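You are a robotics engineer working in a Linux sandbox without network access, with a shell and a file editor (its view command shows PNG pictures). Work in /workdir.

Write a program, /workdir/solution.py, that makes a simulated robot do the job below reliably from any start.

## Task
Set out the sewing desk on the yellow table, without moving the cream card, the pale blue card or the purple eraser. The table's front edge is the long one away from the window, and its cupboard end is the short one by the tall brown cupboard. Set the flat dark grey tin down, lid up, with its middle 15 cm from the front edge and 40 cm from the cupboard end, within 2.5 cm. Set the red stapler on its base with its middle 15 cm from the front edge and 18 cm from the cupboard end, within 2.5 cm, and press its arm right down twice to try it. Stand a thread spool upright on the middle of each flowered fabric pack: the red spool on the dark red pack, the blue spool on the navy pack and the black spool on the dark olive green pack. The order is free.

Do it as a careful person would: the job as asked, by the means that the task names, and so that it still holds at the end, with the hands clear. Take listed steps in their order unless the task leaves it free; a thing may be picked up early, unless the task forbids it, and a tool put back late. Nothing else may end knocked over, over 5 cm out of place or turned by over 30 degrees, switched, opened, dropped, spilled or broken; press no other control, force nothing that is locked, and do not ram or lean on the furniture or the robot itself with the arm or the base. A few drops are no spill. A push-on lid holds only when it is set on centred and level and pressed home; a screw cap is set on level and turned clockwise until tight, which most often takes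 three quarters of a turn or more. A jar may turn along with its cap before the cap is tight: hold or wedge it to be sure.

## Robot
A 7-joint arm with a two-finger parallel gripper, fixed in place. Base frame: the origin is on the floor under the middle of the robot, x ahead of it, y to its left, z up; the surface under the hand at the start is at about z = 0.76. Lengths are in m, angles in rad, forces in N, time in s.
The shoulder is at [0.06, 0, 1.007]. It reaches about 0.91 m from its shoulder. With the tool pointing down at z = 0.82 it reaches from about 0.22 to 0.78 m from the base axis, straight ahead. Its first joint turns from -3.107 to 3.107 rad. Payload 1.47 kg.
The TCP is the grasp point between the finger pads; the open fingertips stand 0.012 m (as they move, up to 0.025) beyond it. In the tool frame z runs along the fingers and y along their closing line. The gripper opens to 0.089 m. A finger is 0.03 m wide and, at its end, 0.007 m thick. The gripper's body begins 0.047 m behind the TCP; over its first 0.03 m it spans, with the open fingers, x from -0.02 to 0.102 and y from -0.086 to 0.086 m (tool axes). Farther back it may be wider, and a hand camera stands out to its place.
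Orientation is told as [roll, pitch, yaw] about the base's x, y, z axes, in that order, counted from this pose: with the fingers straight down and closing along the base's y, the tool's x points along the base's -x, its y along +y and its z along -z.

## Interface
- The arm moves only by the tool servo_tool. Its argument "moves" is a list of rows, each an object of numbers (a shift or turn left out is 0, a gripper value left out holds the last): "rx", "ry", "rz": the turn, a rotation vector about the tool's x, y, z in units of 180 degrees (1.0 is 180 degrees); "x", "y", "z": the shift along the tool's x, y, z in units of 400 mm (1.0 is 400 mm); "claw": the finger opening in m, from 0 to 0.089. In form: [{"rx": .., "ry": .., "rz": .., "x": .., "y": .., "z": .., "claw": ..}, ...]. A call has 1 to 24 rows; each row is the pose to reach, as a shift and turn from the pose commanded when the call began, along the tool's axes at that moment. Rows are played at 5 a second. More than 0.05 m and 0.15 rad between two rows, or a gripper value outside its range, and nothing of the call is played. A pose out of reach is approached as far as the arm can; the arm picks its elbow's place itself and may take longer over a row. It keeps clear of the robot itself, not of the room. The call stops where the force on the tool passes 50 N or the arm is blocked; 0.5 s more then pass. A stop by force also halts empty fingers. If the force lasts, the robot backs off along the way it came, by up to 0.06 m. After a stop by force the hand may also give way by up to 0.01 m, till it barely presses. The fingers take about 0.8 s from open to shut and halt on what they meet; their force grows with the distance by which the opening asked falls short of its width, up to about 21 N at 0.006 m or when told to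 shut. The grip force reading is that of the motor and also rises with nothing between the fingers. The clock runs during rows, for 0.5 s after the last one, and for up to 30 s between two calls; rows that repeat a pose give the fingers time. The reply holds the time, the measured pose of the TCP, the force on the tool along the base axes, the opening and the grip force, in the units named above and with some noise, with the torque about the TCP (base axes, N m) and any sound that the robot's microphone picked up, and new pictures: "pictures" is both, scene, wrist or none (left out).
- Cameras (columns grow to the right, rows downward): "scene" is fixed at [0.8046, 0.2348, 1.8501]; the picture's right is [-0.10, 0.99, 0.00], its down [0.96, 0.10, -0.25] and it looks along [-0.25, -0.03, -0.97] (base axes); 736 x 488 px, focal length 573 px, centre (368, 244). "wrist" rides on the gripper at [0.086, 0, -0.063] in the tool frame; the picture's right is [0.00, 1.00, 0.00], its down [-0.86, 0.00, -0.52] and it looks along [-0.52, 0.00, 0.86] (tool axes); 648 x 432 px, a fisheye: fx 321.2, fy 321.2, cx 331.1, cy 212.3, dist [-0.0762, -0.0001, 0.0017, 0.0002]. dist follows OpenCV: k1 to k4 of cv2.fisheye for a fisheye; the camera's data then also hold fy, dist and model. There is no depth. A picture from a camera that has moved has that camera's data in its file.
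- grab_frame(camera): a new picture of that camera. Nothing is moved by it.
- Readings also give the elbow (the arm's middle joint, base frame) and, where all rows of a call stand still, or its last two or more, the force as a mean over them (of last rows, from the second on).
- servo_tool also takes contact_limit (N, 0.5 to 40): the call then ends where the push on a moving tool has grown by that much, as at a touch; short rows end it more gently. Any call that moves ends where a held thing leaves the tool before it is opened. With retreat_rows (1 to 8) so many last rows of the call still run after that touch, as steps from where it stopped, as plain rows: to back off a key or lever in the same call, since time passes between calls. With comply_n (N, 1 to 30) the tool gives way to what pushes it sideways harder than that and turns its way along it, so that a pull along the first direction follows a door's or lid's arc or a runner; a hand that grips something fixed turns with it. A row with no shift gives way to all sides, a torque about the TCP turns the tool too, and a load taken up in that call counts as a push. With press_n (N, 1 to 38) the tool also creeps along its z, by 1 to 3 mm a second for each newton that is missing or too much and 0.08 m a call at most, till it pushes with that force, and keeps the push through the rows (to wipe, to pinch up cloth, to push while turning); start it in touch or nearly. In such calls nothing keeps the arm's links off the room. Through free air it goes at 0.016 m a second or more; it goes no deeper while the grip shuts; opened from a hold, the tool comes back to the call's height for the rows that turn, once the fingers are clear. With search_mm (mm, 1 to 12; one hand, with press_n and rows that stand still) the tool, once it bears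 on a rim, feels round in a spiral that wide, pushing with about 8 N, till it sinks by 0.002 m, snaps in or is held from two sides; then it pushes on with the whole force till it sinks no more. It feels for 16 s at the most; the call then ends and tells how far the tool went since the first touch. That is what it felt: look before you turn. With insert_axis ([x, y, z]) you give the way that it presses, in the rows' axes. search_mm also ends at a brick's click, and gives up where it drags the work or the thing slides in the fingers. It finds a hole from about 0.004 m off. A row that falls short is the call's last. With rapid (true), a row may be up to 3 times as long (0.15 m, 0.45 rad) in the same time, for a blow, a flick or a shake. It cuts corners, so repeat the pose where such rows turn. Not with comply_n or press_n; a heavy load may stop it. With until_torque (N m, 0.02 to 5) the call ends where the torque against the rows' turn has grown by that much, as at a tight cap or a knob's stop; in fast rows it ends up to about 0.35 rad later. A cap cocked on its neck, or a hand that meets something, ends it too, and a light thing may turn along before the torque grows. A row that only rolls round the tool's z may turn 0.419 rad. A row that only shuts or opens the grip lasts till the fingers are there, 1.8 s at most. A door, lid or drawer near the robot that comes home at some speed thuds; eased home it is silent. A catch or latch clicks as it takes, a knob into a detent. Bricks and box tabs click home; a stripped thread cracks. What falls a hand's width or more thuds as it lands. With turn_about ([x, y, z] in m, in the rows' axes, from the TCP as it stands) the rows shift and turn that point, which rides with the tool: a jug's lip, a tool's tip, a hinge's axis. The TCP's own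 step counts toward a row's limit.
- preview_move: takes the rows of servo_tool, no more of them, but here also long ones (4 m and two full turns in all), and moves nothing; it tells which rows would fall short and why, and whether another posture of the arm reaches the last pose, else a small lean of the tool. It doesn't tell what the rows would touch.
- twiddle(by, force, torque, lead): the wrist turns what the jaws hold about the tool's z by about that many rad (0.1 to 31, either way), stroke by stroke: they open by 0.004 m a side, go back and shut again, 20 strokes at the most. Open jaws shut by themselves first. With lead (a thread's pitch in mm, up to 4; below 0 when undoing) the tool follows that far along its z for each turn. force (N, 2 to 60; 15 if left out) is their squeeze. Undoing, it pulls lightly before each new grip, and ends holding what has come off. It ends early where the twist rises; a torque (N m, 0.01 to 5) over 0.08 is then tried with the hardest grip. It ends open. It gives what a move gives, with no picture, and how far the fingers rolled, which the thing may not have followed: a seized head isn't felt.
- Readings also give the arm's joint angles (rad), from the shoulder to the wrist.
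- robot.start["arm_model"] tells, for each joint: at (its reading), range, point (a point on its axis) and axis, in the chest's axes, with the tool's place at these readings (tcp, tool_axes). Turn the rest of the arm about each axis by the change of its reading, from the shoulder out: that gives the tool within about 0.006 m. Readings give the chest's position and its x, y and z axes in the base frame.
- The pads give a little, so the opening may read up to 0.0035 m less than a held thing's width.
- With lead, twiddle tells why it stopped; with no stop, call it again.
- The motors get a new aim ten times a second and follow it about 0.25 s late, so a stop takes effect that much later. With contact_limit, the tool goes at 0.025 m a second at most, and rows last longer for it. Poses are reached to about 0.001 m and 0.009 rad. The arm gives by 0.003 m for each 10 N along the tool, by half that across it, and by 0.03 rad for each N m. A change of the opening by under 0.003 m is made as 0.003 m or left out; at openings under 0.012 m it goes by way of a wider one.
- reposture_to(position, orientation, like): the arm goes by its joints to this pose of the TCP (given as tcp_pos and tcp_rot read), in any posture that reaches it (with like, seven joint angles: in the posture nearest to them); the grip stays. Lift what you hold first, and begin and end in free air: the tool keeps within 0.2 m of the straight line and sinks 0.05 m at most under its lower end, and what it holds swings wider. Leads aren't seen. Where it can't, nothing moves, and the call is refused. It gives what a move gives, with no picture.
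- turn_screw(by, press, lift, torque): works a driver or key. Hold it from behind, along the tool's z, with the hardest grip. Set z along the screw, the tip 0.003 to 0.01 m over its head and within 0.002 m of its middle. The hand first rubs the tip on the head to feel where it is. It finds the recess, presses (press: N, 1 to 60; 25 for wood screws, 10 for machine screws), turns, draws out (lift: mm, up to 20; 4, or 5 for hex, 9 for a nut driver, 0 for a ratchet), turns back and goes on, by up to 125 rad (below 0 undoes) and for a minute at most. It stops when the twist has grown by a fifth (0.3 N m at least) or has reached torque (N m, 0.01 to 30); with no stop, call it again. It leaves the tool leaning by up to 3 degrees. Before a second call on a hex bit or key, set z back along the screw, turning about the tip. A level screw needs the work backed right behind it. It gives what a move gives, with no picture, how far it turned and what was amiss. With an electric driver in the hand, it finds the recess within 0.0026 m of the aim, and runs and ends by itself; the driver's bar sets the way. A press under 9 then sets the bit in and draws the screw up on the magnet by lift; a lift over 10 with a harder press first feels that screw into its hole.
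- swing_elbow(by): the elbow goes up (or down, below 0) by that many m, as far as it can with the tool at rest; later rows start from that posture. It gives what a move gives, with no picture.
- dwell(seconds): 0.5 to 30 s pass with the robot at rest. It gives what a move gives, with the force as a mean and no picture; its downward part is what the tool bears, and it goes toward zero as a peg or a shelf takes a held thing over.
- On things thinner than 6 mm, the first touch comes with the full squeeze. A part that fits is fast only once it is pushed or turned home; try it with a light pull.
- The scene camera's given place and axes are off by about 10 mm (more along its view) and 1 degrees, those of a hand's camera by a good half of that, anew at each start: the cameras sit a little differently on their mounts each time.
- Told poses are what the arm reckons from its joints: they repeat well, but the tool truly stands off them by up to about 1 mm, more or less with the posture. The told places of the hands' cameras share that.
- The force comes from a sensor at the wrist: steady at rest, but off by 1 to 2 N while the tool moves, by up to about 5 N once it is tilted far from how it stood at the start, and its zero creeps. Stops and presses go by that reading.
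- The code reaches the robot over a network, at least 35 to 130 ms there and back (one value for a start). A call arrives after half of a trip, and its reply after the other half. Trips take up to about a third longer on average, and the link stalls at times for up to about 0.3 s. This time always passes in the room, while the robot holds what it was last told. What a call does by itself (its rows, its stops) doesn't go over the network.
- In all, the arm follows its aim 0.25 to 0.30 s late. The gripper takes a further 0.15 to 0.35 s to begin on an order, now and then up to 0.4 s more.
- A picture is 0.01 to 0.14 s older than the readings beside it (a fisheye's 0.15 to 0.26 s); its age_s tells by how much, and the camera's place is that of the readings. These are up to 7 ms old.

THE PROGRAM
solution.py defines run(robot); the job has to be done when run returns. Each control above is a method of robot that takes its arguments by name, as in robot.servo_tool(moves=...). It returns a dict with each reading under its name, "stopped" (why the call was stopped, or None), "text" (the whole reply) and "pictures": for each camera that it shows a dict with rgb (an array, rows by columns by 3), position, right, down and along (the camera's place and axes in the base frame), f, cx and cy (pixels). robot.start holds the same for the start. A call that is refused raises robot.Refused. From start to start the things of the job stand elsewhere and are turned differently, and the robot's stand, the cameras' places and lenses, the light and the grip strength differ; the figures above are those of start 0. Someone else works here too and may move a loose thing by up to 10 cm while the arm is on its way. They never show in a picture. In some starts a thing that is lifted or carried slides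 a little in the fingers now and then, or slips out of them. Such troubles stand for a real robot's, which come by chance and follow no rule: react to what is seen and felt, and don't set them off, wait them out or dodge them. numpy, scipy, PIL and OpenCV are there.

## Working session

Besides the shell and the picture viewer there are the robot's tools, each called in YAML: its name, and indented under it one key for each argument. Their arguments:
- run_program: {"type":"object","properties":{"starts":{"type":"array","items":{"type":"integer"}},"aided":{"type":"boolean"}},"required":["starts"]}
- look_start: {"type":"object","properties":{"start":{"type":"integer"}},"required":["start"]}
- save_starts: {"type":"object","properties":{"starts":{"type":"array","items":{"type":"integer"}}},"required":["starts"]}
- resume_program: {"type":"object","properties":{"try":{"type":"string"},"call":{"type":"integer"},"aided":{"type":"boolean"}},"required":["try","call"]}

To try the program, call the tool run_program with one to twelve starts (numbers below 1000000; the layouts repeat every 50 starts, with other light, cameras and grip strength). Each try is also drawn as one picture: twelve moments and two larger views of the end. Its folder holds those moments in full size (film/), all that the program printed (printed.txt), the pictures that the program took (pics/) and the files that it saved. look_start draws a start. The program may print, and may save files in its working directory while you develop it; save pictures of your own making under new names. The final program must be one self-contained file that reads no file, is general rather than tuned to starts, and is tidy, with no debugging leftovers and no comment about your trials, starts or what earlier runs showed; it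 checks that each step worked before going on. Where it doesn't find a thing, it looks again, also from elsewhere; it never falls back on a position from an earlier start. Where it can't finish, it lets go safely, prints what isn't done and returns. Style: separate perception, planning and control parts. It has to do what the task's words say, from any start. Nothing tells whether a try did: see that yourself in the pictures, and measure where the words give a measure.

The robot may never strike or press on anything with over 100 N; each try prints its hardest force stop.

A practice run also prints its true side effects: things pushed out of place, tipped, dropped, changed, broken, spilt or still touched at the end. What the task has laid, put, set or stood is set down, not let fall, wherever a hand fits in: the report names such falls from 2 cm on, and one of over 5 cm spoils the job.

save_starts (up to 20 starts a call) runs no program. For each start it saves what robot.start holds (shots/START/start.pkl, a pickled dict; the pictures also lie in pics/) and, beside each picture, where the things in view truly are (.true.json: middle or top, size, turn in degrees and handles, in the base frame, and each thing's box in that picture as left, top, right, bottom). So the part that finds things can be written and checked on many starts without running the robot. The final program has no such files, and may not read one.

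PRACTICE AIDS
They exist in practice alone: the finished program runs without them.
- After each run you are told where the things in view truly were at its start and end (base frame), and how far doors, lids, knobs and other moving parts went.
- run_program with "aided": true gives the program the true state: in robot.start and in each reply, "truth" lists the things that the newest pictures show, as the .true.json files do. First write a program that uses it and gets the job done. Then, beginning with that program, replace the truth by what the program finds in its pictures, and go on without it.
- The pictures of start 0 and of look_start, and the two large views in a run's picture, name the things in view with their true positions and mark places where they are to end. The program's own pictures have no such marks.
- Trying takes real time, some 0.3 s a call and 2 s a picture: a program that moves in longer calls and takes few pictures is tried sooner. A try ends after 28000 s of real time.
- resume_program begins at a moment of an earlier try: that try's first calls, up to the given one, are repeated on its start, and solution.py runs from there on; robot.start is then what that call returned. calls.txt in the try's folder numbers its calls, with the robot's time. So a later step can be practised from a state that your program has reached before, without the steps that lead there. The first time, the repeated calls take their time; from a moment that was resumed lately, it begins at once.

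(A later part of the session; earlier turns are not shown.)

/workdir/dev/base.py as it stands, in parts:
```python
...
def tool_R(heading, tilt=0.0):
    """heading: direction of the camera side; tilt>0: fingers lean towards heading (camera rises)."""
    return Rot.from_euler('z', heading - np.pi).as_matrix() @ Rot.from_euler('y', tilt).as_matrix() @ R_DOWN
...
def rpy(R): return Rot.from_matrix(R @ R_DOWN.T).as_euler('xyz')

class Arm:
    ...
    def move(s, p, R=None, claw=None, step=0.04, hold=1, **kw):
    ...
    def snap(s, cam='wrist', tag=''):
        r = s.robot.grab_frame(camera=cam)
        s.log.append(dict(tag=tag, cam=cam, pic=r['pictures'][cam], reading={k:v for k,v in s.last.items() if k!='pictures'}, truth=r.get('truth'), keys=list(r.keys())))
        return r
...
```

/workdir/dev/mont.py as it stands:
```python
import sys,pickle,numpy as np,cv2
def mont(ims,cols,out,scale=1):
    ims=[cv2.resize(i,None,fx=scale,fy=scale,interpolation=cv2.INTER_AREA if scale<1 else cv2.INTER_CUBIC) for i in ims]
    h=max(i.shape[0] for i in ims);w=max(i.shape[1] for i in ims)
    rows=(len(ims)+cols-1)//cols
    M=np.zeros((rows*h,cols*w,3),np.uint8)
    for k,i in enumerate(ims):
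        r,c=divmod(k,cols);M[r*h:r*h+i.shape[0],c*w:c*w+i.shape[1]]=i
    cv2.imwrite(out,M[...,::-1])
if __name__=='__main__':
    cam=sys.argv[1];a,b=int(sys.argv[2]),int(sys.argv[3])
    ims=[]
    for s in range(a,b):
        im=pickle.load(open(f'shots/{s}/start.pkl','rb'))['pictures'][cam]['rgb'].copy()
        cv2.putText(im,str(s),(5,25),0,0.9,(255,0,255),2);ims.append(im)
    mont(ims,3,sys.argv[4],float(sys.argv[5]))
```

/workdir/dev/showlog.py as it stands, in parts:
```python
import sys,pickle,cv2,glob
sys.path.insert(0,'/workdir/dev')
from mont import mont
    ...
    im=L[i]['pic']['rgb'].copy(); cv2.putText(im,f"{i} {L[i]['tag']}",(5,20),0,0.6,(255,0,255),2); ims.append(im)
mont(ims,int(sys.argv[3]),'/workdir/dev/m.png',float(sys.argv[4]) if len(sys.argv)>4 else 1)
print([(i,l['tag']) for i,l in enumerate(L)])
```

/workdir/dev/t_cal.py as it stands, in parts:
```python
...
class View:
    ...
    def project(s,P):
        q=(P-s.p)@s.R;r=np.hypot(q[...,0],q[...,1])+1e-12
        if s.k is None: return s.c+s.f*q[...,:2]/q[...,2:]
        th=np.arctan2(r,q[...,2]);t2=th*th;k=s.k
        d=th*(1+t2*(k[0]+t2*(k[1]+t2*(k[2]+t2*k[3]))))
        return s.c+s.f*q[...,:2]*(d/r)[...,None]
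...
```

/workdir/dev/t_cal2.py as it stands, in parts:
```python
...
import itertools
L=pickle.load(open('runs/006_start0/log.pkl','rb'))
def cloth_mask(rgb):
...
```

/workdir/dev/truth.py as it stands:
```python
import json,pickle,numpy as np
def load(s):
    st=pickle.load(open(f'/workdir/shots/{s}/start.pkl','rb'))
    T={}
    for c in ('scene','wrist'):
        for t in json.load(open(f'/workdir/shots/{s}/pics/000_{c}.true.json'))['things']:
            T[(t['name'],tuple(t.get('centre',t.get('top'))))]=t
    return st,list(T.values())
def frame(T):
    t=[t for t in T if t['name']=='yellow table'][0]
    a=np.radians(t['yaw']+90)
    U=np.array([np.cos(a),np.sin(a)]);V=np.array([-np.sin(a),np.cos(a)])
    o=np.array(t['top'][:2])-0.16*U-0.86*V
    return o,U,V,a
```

```bash
cd /workdir; python3 dev/t_cal2.py | cut -c1-500
```

```text
0 1472 [  2.3   4.1  -8.5   0.2   3.6  -7.9   6.2   1.5  14.5  -7.4 -11.7  -4.7] 1.5129971850998891
1 1652 [  2.2   4.2  -8.5   0.5   3.9  -7.5   6.1   0.3  14.6  -8.6 -11.7  -4.3] 1.3535295153892892
[(0, 1, 76, -2.17, 2.4), (0, 2, 60, 0.09, -0.07), (0, 3, 55, -1.25, 0.84), (0, 4, 71, -0.1, 0.22), (0, 5, 70, -0.12, -0.69), (0, 6, 63, -0.22, -0.12), (0, 7, 106, -0.29, 0.09), (1, 2, 34, 1.77, -1.71), (1, 3, 16, 2.09, -3.14), (1, 4, 60, 2.44, -2.15), (1, 5, 67, 2.01, -2.68), (1, 6, 39, 2.77, -2.58), (1, 7, 78, 1.56, -1.91), (2, 3, 47, -2.43, 1.37), (2, 4, 63, -0.52, 0.23), (2, 5, 35, 0.01, -0.88), (2, 6, 47, -0.57, -0.08), (2, 7, 84, -0.54, 0.25), (3, 4, 54, 1.42, -1.17), (3, 5, 17, 0.76, -1.96
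1.81671142578125
0 524 [  1.8   5.   -7.2   0.2   4.3  -9.6   8.7  -7.3  16.6 -15.  -15.   -4.7] 1.6103542521184178
1 600 [  1.7   5.1  -7.2   0.6   4.4  -9.9   7.1  -5.8  16.3 -13.6 -13.4  -5.3] 1.313276024532479
[(0, 1, 34, 0.46, -1.61), (0, 2, 15, 0.13, -3.45), (0, 3, 62, 0.59, -1.39), (0, 4, 77, 0.12, -1.07), (1, 2, 48, -3.12, 0.64), (1, 3, 62, -1.12, 0.8), (1, 4, 84, -1.15, 0.75), (2, 3, 55, 1.49, 0.01), (2, 4, 76, 1.08, 0.01), (3, 4, 87, -0.07, -0.11)]
0.8051624298095703
0 462 [  1.9   3.6  -7.1   0.9   1.5 -11.3   9.8 -10.   15.1 -18.9 -14.8  -5.3] 1.5533795342693117
1 527 [  1.8   3.9  -7.2   1.6   1.8 -11.5   6.7  -7.5  14.6 -16.6 -12.1  -6.2] 1.232870797715454
[(0, 1, 36, 0.16, -1.39), (0, 2, 15, 0.24, -2.72), (0, 3, 46, 0.27, -1.23), (0, 4, 80, -0.16, -0.76), (1, 2, 47, -2.79, 0.61), (1, 3, 45, -1.75, 0.42), (1, 4, 81, -1.41, 0.74), (2, 3, 41, 0.33, 0.21), (2, 4, 77, 0.36, 0.02), (3, 4, 59, 0.26, -0.19)]
0.8596115112304688
0 377 [ 2.5  4.8 -7.3  2.1  2.4 -4.2  2.1  0.4 17.  -8.4 -7.8 -0.8] 0.19362272355701482
1 403 [ 2.4  4.8 -7.4  2.   2.6 -4.3  2.8 -0.3 16.9 -9.  -8.4 -0.9] 0.18414616613706306
[(0, 1, 68, 0.09, 0.02), (0, 2, 61, -0.01, 0.01), (0, 3, 102, -0.0, -0.02), (1, 2, 45, 0.11, 0.07), (1, 3, 66, -0.04, 0.01), (2, 3, 61, 0.05, 0.02)]
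0.6062178611755371
0 286 [ -7.2   0.8  -7.5  -0.3   2.9 -16.8  15.6  -6.5  16.  -16.4 -12.6 -11.9] 1.5044466959048948
1 340 [ -7.2   0.9  -7.7   0.3   2.8 -17.1  12.6  -2.3  15.2 -12.9  -9.9 -13.3] 0.8816302179705019
[(0, 1, 38, -0.81, 0.23), (0, 2, 17, 1.56, -1.71), (0, 3, 83, -0.12, -0.21), (1, 2, 45, -0.29, 0.21), (1, 3, 80, 0.3, -0.01), (2, 3, 77, -0.06, -0.02)]
0.580916166305542
```

```bash
cd /workdir; cat > dev/exp3.py <<'E'
def run(robot):
    a = Arm(robot)
    T = {t['name']: t for t in robot.start['truth']}
    tb = T['yellow table']; an = np.radians(tb['yaw']+90)
    U=np.array([np.cos(an),np.sin(an),0]);V=np.array([-np.sin(an),np.cos(an),0])
    o=np.array(tb['top'])-0.16*U-0.86*V
    W = lambda u,v,z: o+u*U+v*V+np.array([0,0,z])
    try:
        a.move(a.p*[1,1,0]+[0,0,1.12])
        p = W(0.2,0.5,0.36); az=np.arctan2(p[1],p[0])
        a.last = robot.reposture_to(position=list(p), orientation=list(rpy(tool_R(az,0.4))), like=[az,0,0,1.5,0,1.0,0])
        a.snap('scene','s0')
        for k,(u,v,z,h,t) in enumerate([(0.1,0.2,0.33,0,0.4),(0.35,0.42,0.33,0,0.5),(0.3,0.75,0.3,0.5,0.5),(0.2,0.55,0.3,1.8,0.2),(0.2,0.5,0.3,0.3,0.0),(0.25,0.5,0.3,-1.3,0.0)]):
            a.move(W(u,v,z), tool_R(an+h,t)); r1=a.snap(tag=f'v{k+1}')
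            a.last=robot.dwell(seconds=1.0); r2=a.snap(tag=f'v{k+1}b')
            print(k,r1['tcp_pos'],r1['tcp_rot'],r2['tcp_pos'],r2['tcp_rot'])
        a.snap('scene','s1')
    finally:
        pickle.dump(a.log, open('log.pkl','wb'))
E
cat dev/base.py dev/exp3.py > solution.py
```

```text
(no output)
```

run_program:
  starts: [50]
  aided: true

```text
start 50: the program crashed; ended at 10 s after 7 calls; force stops 0; side effects: none; picture: runs/008_start50/film.png
truly, at the start (base frame, m): button tin middle [0.549, 0.485, 0.771], turned -55.0 degrees; yellow table top [0.45, 0.52, 0.76], turned -90.0 degrees; stapler middle [0.516, 0.131, 0.776], turned -70.0 degrees; stapler arm middle [0.517, 0.13, 0.801], turned to -0.0 degrees (shut 0.0, open 9.0); thread spool middle [0.55, -0.06, 0.781], turned -90.0 degrees; red fabric pack middle [0.775, -0.035, 0.766], turned -72.0 degrees; thread spool middle [0.664, 0.195, 0.781], turned -102.0 degrees; navy fabric pack middle [0.663, 0.032, 0.773], turned -85.0 degrees; thread spool middle [0.648, 0.265, 0.781], turned 0.0 degrees; olive fabric pack middle [0.815, 0.116, 0.766], turned -68.0 degrees; cream gift card middle [0.394, 0.358, 0.76], turned 120.0 degrees; blue gift card middle [0.342, 0.539, 0.76], turned 1.0 degrees; eraser middle [0.336, -0.061, 0.766], turned 163.0 degrees; dream catcher kit middle [0.659, -0.214, 0.86], turned -90.0 degrees; colouring kit middle [0.713, -0.184, 0.891], turned -91.0 degrees; scratch art kit middle [0.684, -0.218, 0.867], turned -91.0 degrees
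truly, at the end (base frame, m): button tin middle [0.549, 0.485, 0.771], turned -55.0 degrees; yellow table top [0.45, 0.52, 0.76], turned -90.0 degrees; stapler middle [0.516, 0.131, 0.776], turned -70.0 degrees; stapler arm middle [0.517, 0.13, 0.801], turned to -0.0 degrees (shut 0.0, open 9.0); thread spool middle [0.55, -0.06, 0.781], turned -90.0 degrees; red fabric pack middle [0.775, -0.035, 0.766], turned -72.0 degrees; thread spool middle [0.664, 0.195, 0.781], turned -102.0 degrees; navy fabric pack middle [0.663, 0.032, 0.773], turned -85.0 degrees; thread spool middle [0.648, 0.265, 0.781], turned 0.0 degrees; olive fabric pack middle [0.815, 0.116, 0.766], turned -68.0 degrees; cream gift card middle [0.394, 0.358, 0.76], turned 120.0 degrees; blue gift card middle [0.342, 0.539, 0.76], turned 1.0 degrees; eraser middle [0.336, -0.061, 0.766], turned 163.0 degrees; dream catcher kit middle [0.659, -0.214, 0.86], turned -90.0 degrees; scratch art kit middle [0.684, -0.218, 0.867], turned -91.0 degrees; colouring kit middle [0.713, -0.184, 0.891], turned -91.0 degrees
truly, parts that move: stapler arm turns from 0 (shut) to 9 (open) degrees: -0 at the start, -0 to -0 on the way, -0 at the end
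Traceback (most recent call last):
  File "solution.py", line 64, in run
    print(k,r1['tcp_pos'],r1['tcp_rot'],r2['tcp_pos'],r2['tcp_rot'])
            ~~^^^^^^^^^^^
KeyError: 'tcp_pos'
```

```bash
cd /workdir; sed -i "s/print(k,r1.*/print(k,*[r['pictures']['wrist'][q] for q in ('position','along') for r in (r1,r2)])/" dev/exp3.py; cat dev/base.py dev/exp3.py > solution.py
```

```text
(no output)
```

run_program:
  starts: [50]
  aided: true

```text
start 50: the program ran to its end; ended at 35 s after 28 calls; force stops 0; side effects: none; picture: runs/009_start50/film.png
truly, at the start (base frame, m): button tin middle [0.549, 0.485, 0.771], turned -55.0 degrees; yellow table top [0.45, 0.52, 0.76], turned -90.0 degrees; stapler middle [0.516, 0.131, 0.776], turned -70.0 degrees; stapler arm middle [0.517, 0.13, 0.801], turned to -0.0 degrees (shut 0.0, open 9.0); thread spool middle [0.55, -0.06, 0.781], turned -90.0 degrees; red fabric pack middle [0.775, -0.035, 0.766], turned -72.0 degrees; thread spool middle [0.664, 0.195, 0.781], turned -102.0 degrees; navy fabric pack middle [0.663, 0.032, 0.773], turned -85.0 degrees; thread spool middle [0.648, 0.265, 0.781], turned 0.0 degrees; olive fabric pack middle [0.815, 0.116, 0.766], turned -68.0 degrees; cream gift card middle [0.394, 0.358, 0.76], turned 120.0 degrees; blue gift card middle [0.342, 0.539, 0.76], turned 1.0 degrees; eraser middle [0.336, -0.061, 0.766], turned 163.0 degrees; dream catcher kit middle [0.659, -0.214, 0.86], turned -90.0 degrees; colouring kit middle [0.713, -0.184, 0.891], turned -91.0 degrees; scratch art kit middle [0.684, -0.218, 0.867], turned -91.0 degrees
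truly, at the end (base frame, m): button tin middle [0.549, 0.485, 0.771], turned -55.0 degrees; yellow table top [0.45, 0.52, 0.76], turned -90.0 degrees; stapler middle [0.516, 0.131, 0.776], turned -70.0 degrees; stapler arm middle [0.517, 0.13, 0.801], turned to -0.0 degrees (shut 0.0, open 9.0); thread spool middle [0.55, -0.06, 0.781], turned -90.0 degrees; red fabric pack middle [0.775, -0.035, 0.766], turned -72.0 degrees; thread spool middle [0.664, 0.195, 0.781], turned -102.0 degrees; navy fabric pack middle [0.663, 0.032, 0.773], turned -85.0 degrees; thread spool middle [0.648, 0.265, 0.781], turned 0.0 degrees; olive fabric pack middle [0.815, 0.116, 0.766], turned -68.0 degrees; cream gift card middle [0.394, 0.358, 0.76], turned 120.0 degrees; blue gift card middle [0.342, 0.539, 0.76], turned 1.0 degrees; eraser middle [0.336, -0.061, 0.766], turned 163.0 degrees; pink sewing kit middle [0.777, 0.254, 0.764], turned -90.0 degrees; colouring kit middle [0.713, -0.184, 0.891], turned -91.0 degrees; button tin lid middle [0.549, 0.485, 0.788], turned to -0.0 degrees (shut 0.0, open 110.0)
truly, parts that move: stapler arm turns from 0 (shut) to 9 (open) degrees: -0 at the start, -0 to -0 on the way, -0 at the end; button tin lid turns from 0 (shut) to 110 (open) degrees: -0 at the start, -0 to -0 on the way, -0 at the end
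0 [ 0.4432 -0.1396  1.1837] [ 0.4434 -0.1392  1.1837] [-1.444e-01 -6.000e-04 -9.896e-01] [-0.1449 -0.0012 -0.9895]
1 [0.6844 0.0802 1.1869] [0.6844 0.0804 1.1869] [-0.0447 -0.0031 -0.999 ] [-0.0448 -0.0033 -0.999 ]
2 [0.6284 0.433  1.1574] [0.6284 0.4324 1.1574] [-0.0368 -0.0248 -0.999 ] [-0.0366 -0.0242 -0.9991]
3 [0.4739 0.2819 1.1401] [0.474  0.2818 1.1401] [ 0.0718 -0.3241 -0.9433] [ 0.072  -0.3241 -0.9433]
4 [0.5721 0.1856 1.1243] [0.5721 0.1858 1.1244] [-0.4914 -0.1593 -0.8562] [-0.4912 -0.1596 -0.8563]
5 [0.5625 0.0776 1.1247] [0.5625 0.0776 1.1245] [-0.1411  0.4965 -0.8565] [-0.1411  0.4966 -0.8564]
```

```bash
cd /workdir; sed -i "s#runs/006_start0#runs/009_start50#; s/^for idx in .*/for idx in ((1,3,5,7,9,11,0),(2,4,6,8,10,12,0),(1,2,3,4,5,6)):/" dev/t_cal2.py; python3 dev/t_cal2.py | cut -c1-700
```

```text
0 992 [  0.5   6.8  -6.8   3.2  -1.6   6.5  -4.    2.7  12.3   0.7   5.4 -13.1] 0.4897660881734798
1 1035 [  0.4   6.7  -6.8   3.2  -1.5   6.5  -3.4   1.5  12.1  -0.4   4.9 -12.8] 0.4796316585453888
[(0, 1, 33, -0.01, 0.89), (0, 2, 12, -0.04, 0.31), (0, 3, 59, -0.03, 0.63), (0, 4, 65, 0.45, 1.23), (0, 5, 41, -0.01, 0.81), (0, 6, 84, 0.06, 0.61), (1, 2, 49, 0.21, -0.9), (1, 3, 67, 0.15, -0.58), (1, 4, 34, 0.51, 0.26), (1, 5, 44, 0.12, -0.32), (1, 6, 46, 0.12, -0.22), (2, 3, 53, 0.08, 0.08), (2, 4, 16, 0.58, 0.87), (2, 5, 39, -0.01, 0.26), (2, 6, 34, 0.04, 0.1), (3, 4, 60, 0.54, 0.53), (3, 5, 64, -0.01, 0.19), (3, 6, 68, 0.09, 0.06), (4, 5, 44, -0.47, -0.4), (4, 6, 72, -0.36, -0.55), (5, 6, 51, 0.07, -0.08)]
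1.4348547458648682
0 987 [  0.7   6.2  -6.5   2.9  -1.3   6.4  -4.    1.3  12.8  -0.7   4.9 -12.7] 0.32243528000701477
1 1027 [  0.7   6.2  -6.5   2.8  -1.2   6.4  -3.8   0.9  12.6  -1.    4.7 -12.7] 0.3161492281503073
[(0, 1, 33, -0.18, 0.43), (0, 2, 12, -0.41, 0.1), (0, 3, 58, -0.08, 0.55), (0, 4, 65, -0.01, 0.81), (0, 5, 41, -0.0, 0.42), (0, 6, 82, -0.03, 0.4), (1, 2, 49, -0.07, -0.55), (1, 3, 65, 0.11, -0.03), (1, 4, 35, 0.23, 0.32), (1, 5, 44, 0.31, 0.01), (1, 6, 46, 0.17, -0.01), (2, 3, 52, 0.14, 0.35), (2, 4, 16, 0.29, 0.62), (2, 5, 38, 0.27, 0.39), (2, 6, 34, 0.14, 0.13), (3, 4, 58, 0.06, 0.17), (3, 5, 64, 0.19, 0.01), (3, 6, 67, -0.01, -0.13), (4, 5, 45, 0.03, -0.26), (4, 6, 72, -0.05, -0.37), (5, 6, 51, -0.11, -0.05)]
1.522315263748169
0 588 [ 1.8  8.8 -6.2  3.7 -1.4  8.5  0.   0.   0.   0.   0.   0. ] 0.24405928584377876
1 653 [ 1.8  8.8 -6.2  3.9 -1.5  8.6  0.   0.   0.   0.   0.   0. ] 0.24222011862873977
[(0, 1, 102, -0.02, -0.02), (0, 2, 34, 0.04, 0.07), (0, 3, 34, 0.03, -0.2), (0, 4, 12, -0.06, -0.08), (0, 5, 12, 0.09, 0.29), (1, 2, 34, 0.05, 0.07), (1, 3, 34, 0.03, -0.2), (1, 4, 12, -0.21, 0.12), (1, 5, 12, -0.06, 0.5), (2, 3, 89, 0.05, -0.34), (2, 4, 49, 0.1, -0.54), (2, 5, 49, 0.04, -0.05), (3, 4, 49, -0.0, -0.1), (3, 5, 49, -0.06, 0.37), (4, 5, 82, -0.02, 0.39)]
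1.024622917175293
```

```bash
cd /workdir; cat > dev/t_col.py <<'E'
from t_cal import *
from truth import *
for s in range(0,50,3):
    st,T=load(s);o,U,V,a=frame(T)
    out=f'{s:2d} '
    for c in ('scene','wrist'):
        v=View(st['pictures'][c])
        uu,vv=np.meshgrid(np.arange(0.03,0.3,0.004),np.arange(0.05,0.9,0.004))
        P=np.concatenate([o+uu[...,None]*U+vv[...,None]*V,np.full(uu.shape+(1,),0.76)],-1)
        px=v.project(P).reshape(-1,2).round().astype(int);h,w=v.rgb.shape[:2]
        px=px[(px[:,0]>0)&(px[:,0]<w)&(px[:,1]>0)&(px[:,1]<h)]
        f=cv2.GaussianBlur(v.rgb.astype(float),(0,0),1)[px[:,1],px[:,0]]+1
        A=np.log(f[:,1]/f[:,0]);B=np.log(f[:,2]/f[:,1]);k=(abs(B-np.median(B))<0.3)&(abs(A-np.median(A))<0.1)
        pc=lambda x:np.round(np.percentile(x[k],[1,50,99]),2)
        out+=f"{c[0]} {np.median(f,0).round()} a{pc(A)} b{pc(B)} G{pc(f[:,1]).round()} "
    print(out)
E
python3 dev/t_col.py; python3 - <<'E'
import sys;sys.path.insert(0,'/workdir/dev')
from mont import *
ims=[]
for s in range(18,50):
    im=pickle.load(open(f'/workdir/shots/{s}/start.pkl','rb'))['pictures']['scene']['rgb'].copy()
    cv2.putText(im,str(s),(5,45),0,1.6,(255,0,255),4);ims.append(im)
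mont(ims,6,'/workdir/dev/m.png',0.42)
E
```

```text
 0 s [189. 169.  81.] a[-0.15 -0.11 -0.09] b[-0.84 -0.74 -0.54] G[123. 170. 207.] w [176. 152.  70.] a[-0.18 -0.15 -0.13] b[-0.89 -0.8  -0.59] G[ 74. 153. 186.] 
 3 s [157. 135.  62.] a[-0.21 -0.16 -0.13] b[-0.9  -0.79 -0.56] G[ 88. 136. 163.] w [153. 136.  64.] a[-0.16 -0.12 -0.1 ] b[-0.87 -0.77 -0.58] G[ 80. 136. 175.] 
 6 s [206. 153.  63.] a[-0.36 -0.3  -0.27] b[-1.02 -0.88 -0.7 ] G[ 97. 154. 180.] w [170. 149.  69.] a[-0.18 -0.13 -0.11] b[-0.86 -0.77 -0.59] G[ 87. 151. 182.] 
 9 s [211. 179.  85.] a[-0.23 -0.18 -0.16] b[-0.89 -0.78 -0.51] G[ 99. 160. 198.] w [180. 158.  74.] a[-0.17 -0.13 -0.11] b[-0.87 -0.77 -0.64] G[ 43. 161. 197.] 
12 s [213. 191.  92.] a[-0.16 -0.12 -0.1 ] b[-0.85 -0.75 -0.52] G[110. 178. 214.] w [157. 141.  66.] a[-0.14 -0.1  -0.08] b[-0.89 -0.76 -0.55] G[ 40. 146. 183.] 
15 s [194. 170.  81.] a[-0.18 -0.14 -0.12] b[-0.89 -0.77 -0.58] G[110. 171. 207.] w [187. 166.  80.] a[-0.17 -0.13 -0.11] b[-0.9  -0.76 -0.53] G[ 74. 166. 196.] 
18 s [155. 142.  68.] a[-0.13 -0.09 -0.06] b[-0.86 -0.76 -0.54] G[ 90. 142. 179.] w [204. 174.  82.] a[-0.21 -0.17 -0.14] b[-0.88 -0.78 -0.58] G[107. 174. 211.] 
21 s [180. 158.  73.] a[-0.16 -0.13 -0.11] b[-0.86 -0.77 -0.56] G[104. 158. 181.] w [172. 151.  70.] a[-0.17 -0.13 -0.11] b[-0.89 -0.77 -0.55] G[ 42. 152. 172.] 
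24 s [140. 125.  59.] a[-0.15 -0.11 -0.1 ] b[-0.86 -0.76 -0.57] G[ 82. 125. 148.] w [169. 145.  69.] a[-0.18 -0.14 -0.12] b[-0.88 -0.77 -0.57] G[ 47. 147. 180.] 
27 s [176. 152.  72.] a[-0.19 -0.14 -0.13] b[-0.88 -0.77 -0.58] G[103. 155. 184.] w [179. 175.  91.] a[-0.06 -0.01  0.02] b[-0.79 -0.68 -0.44] G[ 51. 179. 213.] 
30 s [180. 159.  76.] a[-0.18 -0.15 -0.12] b[-0.86 -0.77 -0.51] G[ 97. 154. 178.] w [169. 144.  66.] a[-0.2  -0.17 -0.15] b[-0.88 -0.79 -0.59] G[ 83. 145. 171.] 
33 s [216. 188.  88.] a[-0.17 -0.14 -0.08] b[-0.86 -0.76 -0.57] G[133. 191. 232.] w [169. 147.  69.] a[-0.17 -0.13 -0.11] b[-0.87 -0.76 -0.54] G[ 56. 149. 185.] 
36 s [186. 166.  78.] a[-0.18 -0.13 -0.11] b[-0.89 -0.77 -0.55] G[ 99. 163. 195.] w [186. 156.  75.] a[-0.21 -0.17 -0.14] b[-0.9  -0.76 -0.55] G[ 49. 158. 199.] 
39 s [138. 119.  57.] a[-0.19 -0.15 -0.12] b[-0.87 -0.76 -0.52] G[ 79. 119. 145.] w [129. 113.  52.] a[-0.18 -0.14 -0.12] b[-0.87 -0.78 -0.55] G[ 27. 113. 138.] 
42 s [183. 162.  77.] a[-0.16 -0.12 -0.1 ] b[-0.84 -0.75 -0.55] G[110. 162. 197.] w [181. 159.  77.] a[-0.17 -0.14 -0.12] b[-0.81 -0.74 -0.59] G[ 98. 159. 185.] 
45 s [200. 176.  85.] a[-0.17 -0.13 -0.11] b[-0.84 -0.74 -0.52] G[108. 177. 214.] w [182. 163.  80.] a[-0.15 -0.11 -0.09] b[-0.82 -0.74 -0.56] G[ 93. 164. 200.] 
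48 s [192. 168.  83.] a[-0.17 -0.13 -0.11] b[-0.83 -0.73 -0.52] G[123. 170. 202.] w [192. 169.  84.] a[-0.15 -0.12 -0.1 ] b[-0.8  -0.72 -0.53] G[ 68. 170. 211.] 
```

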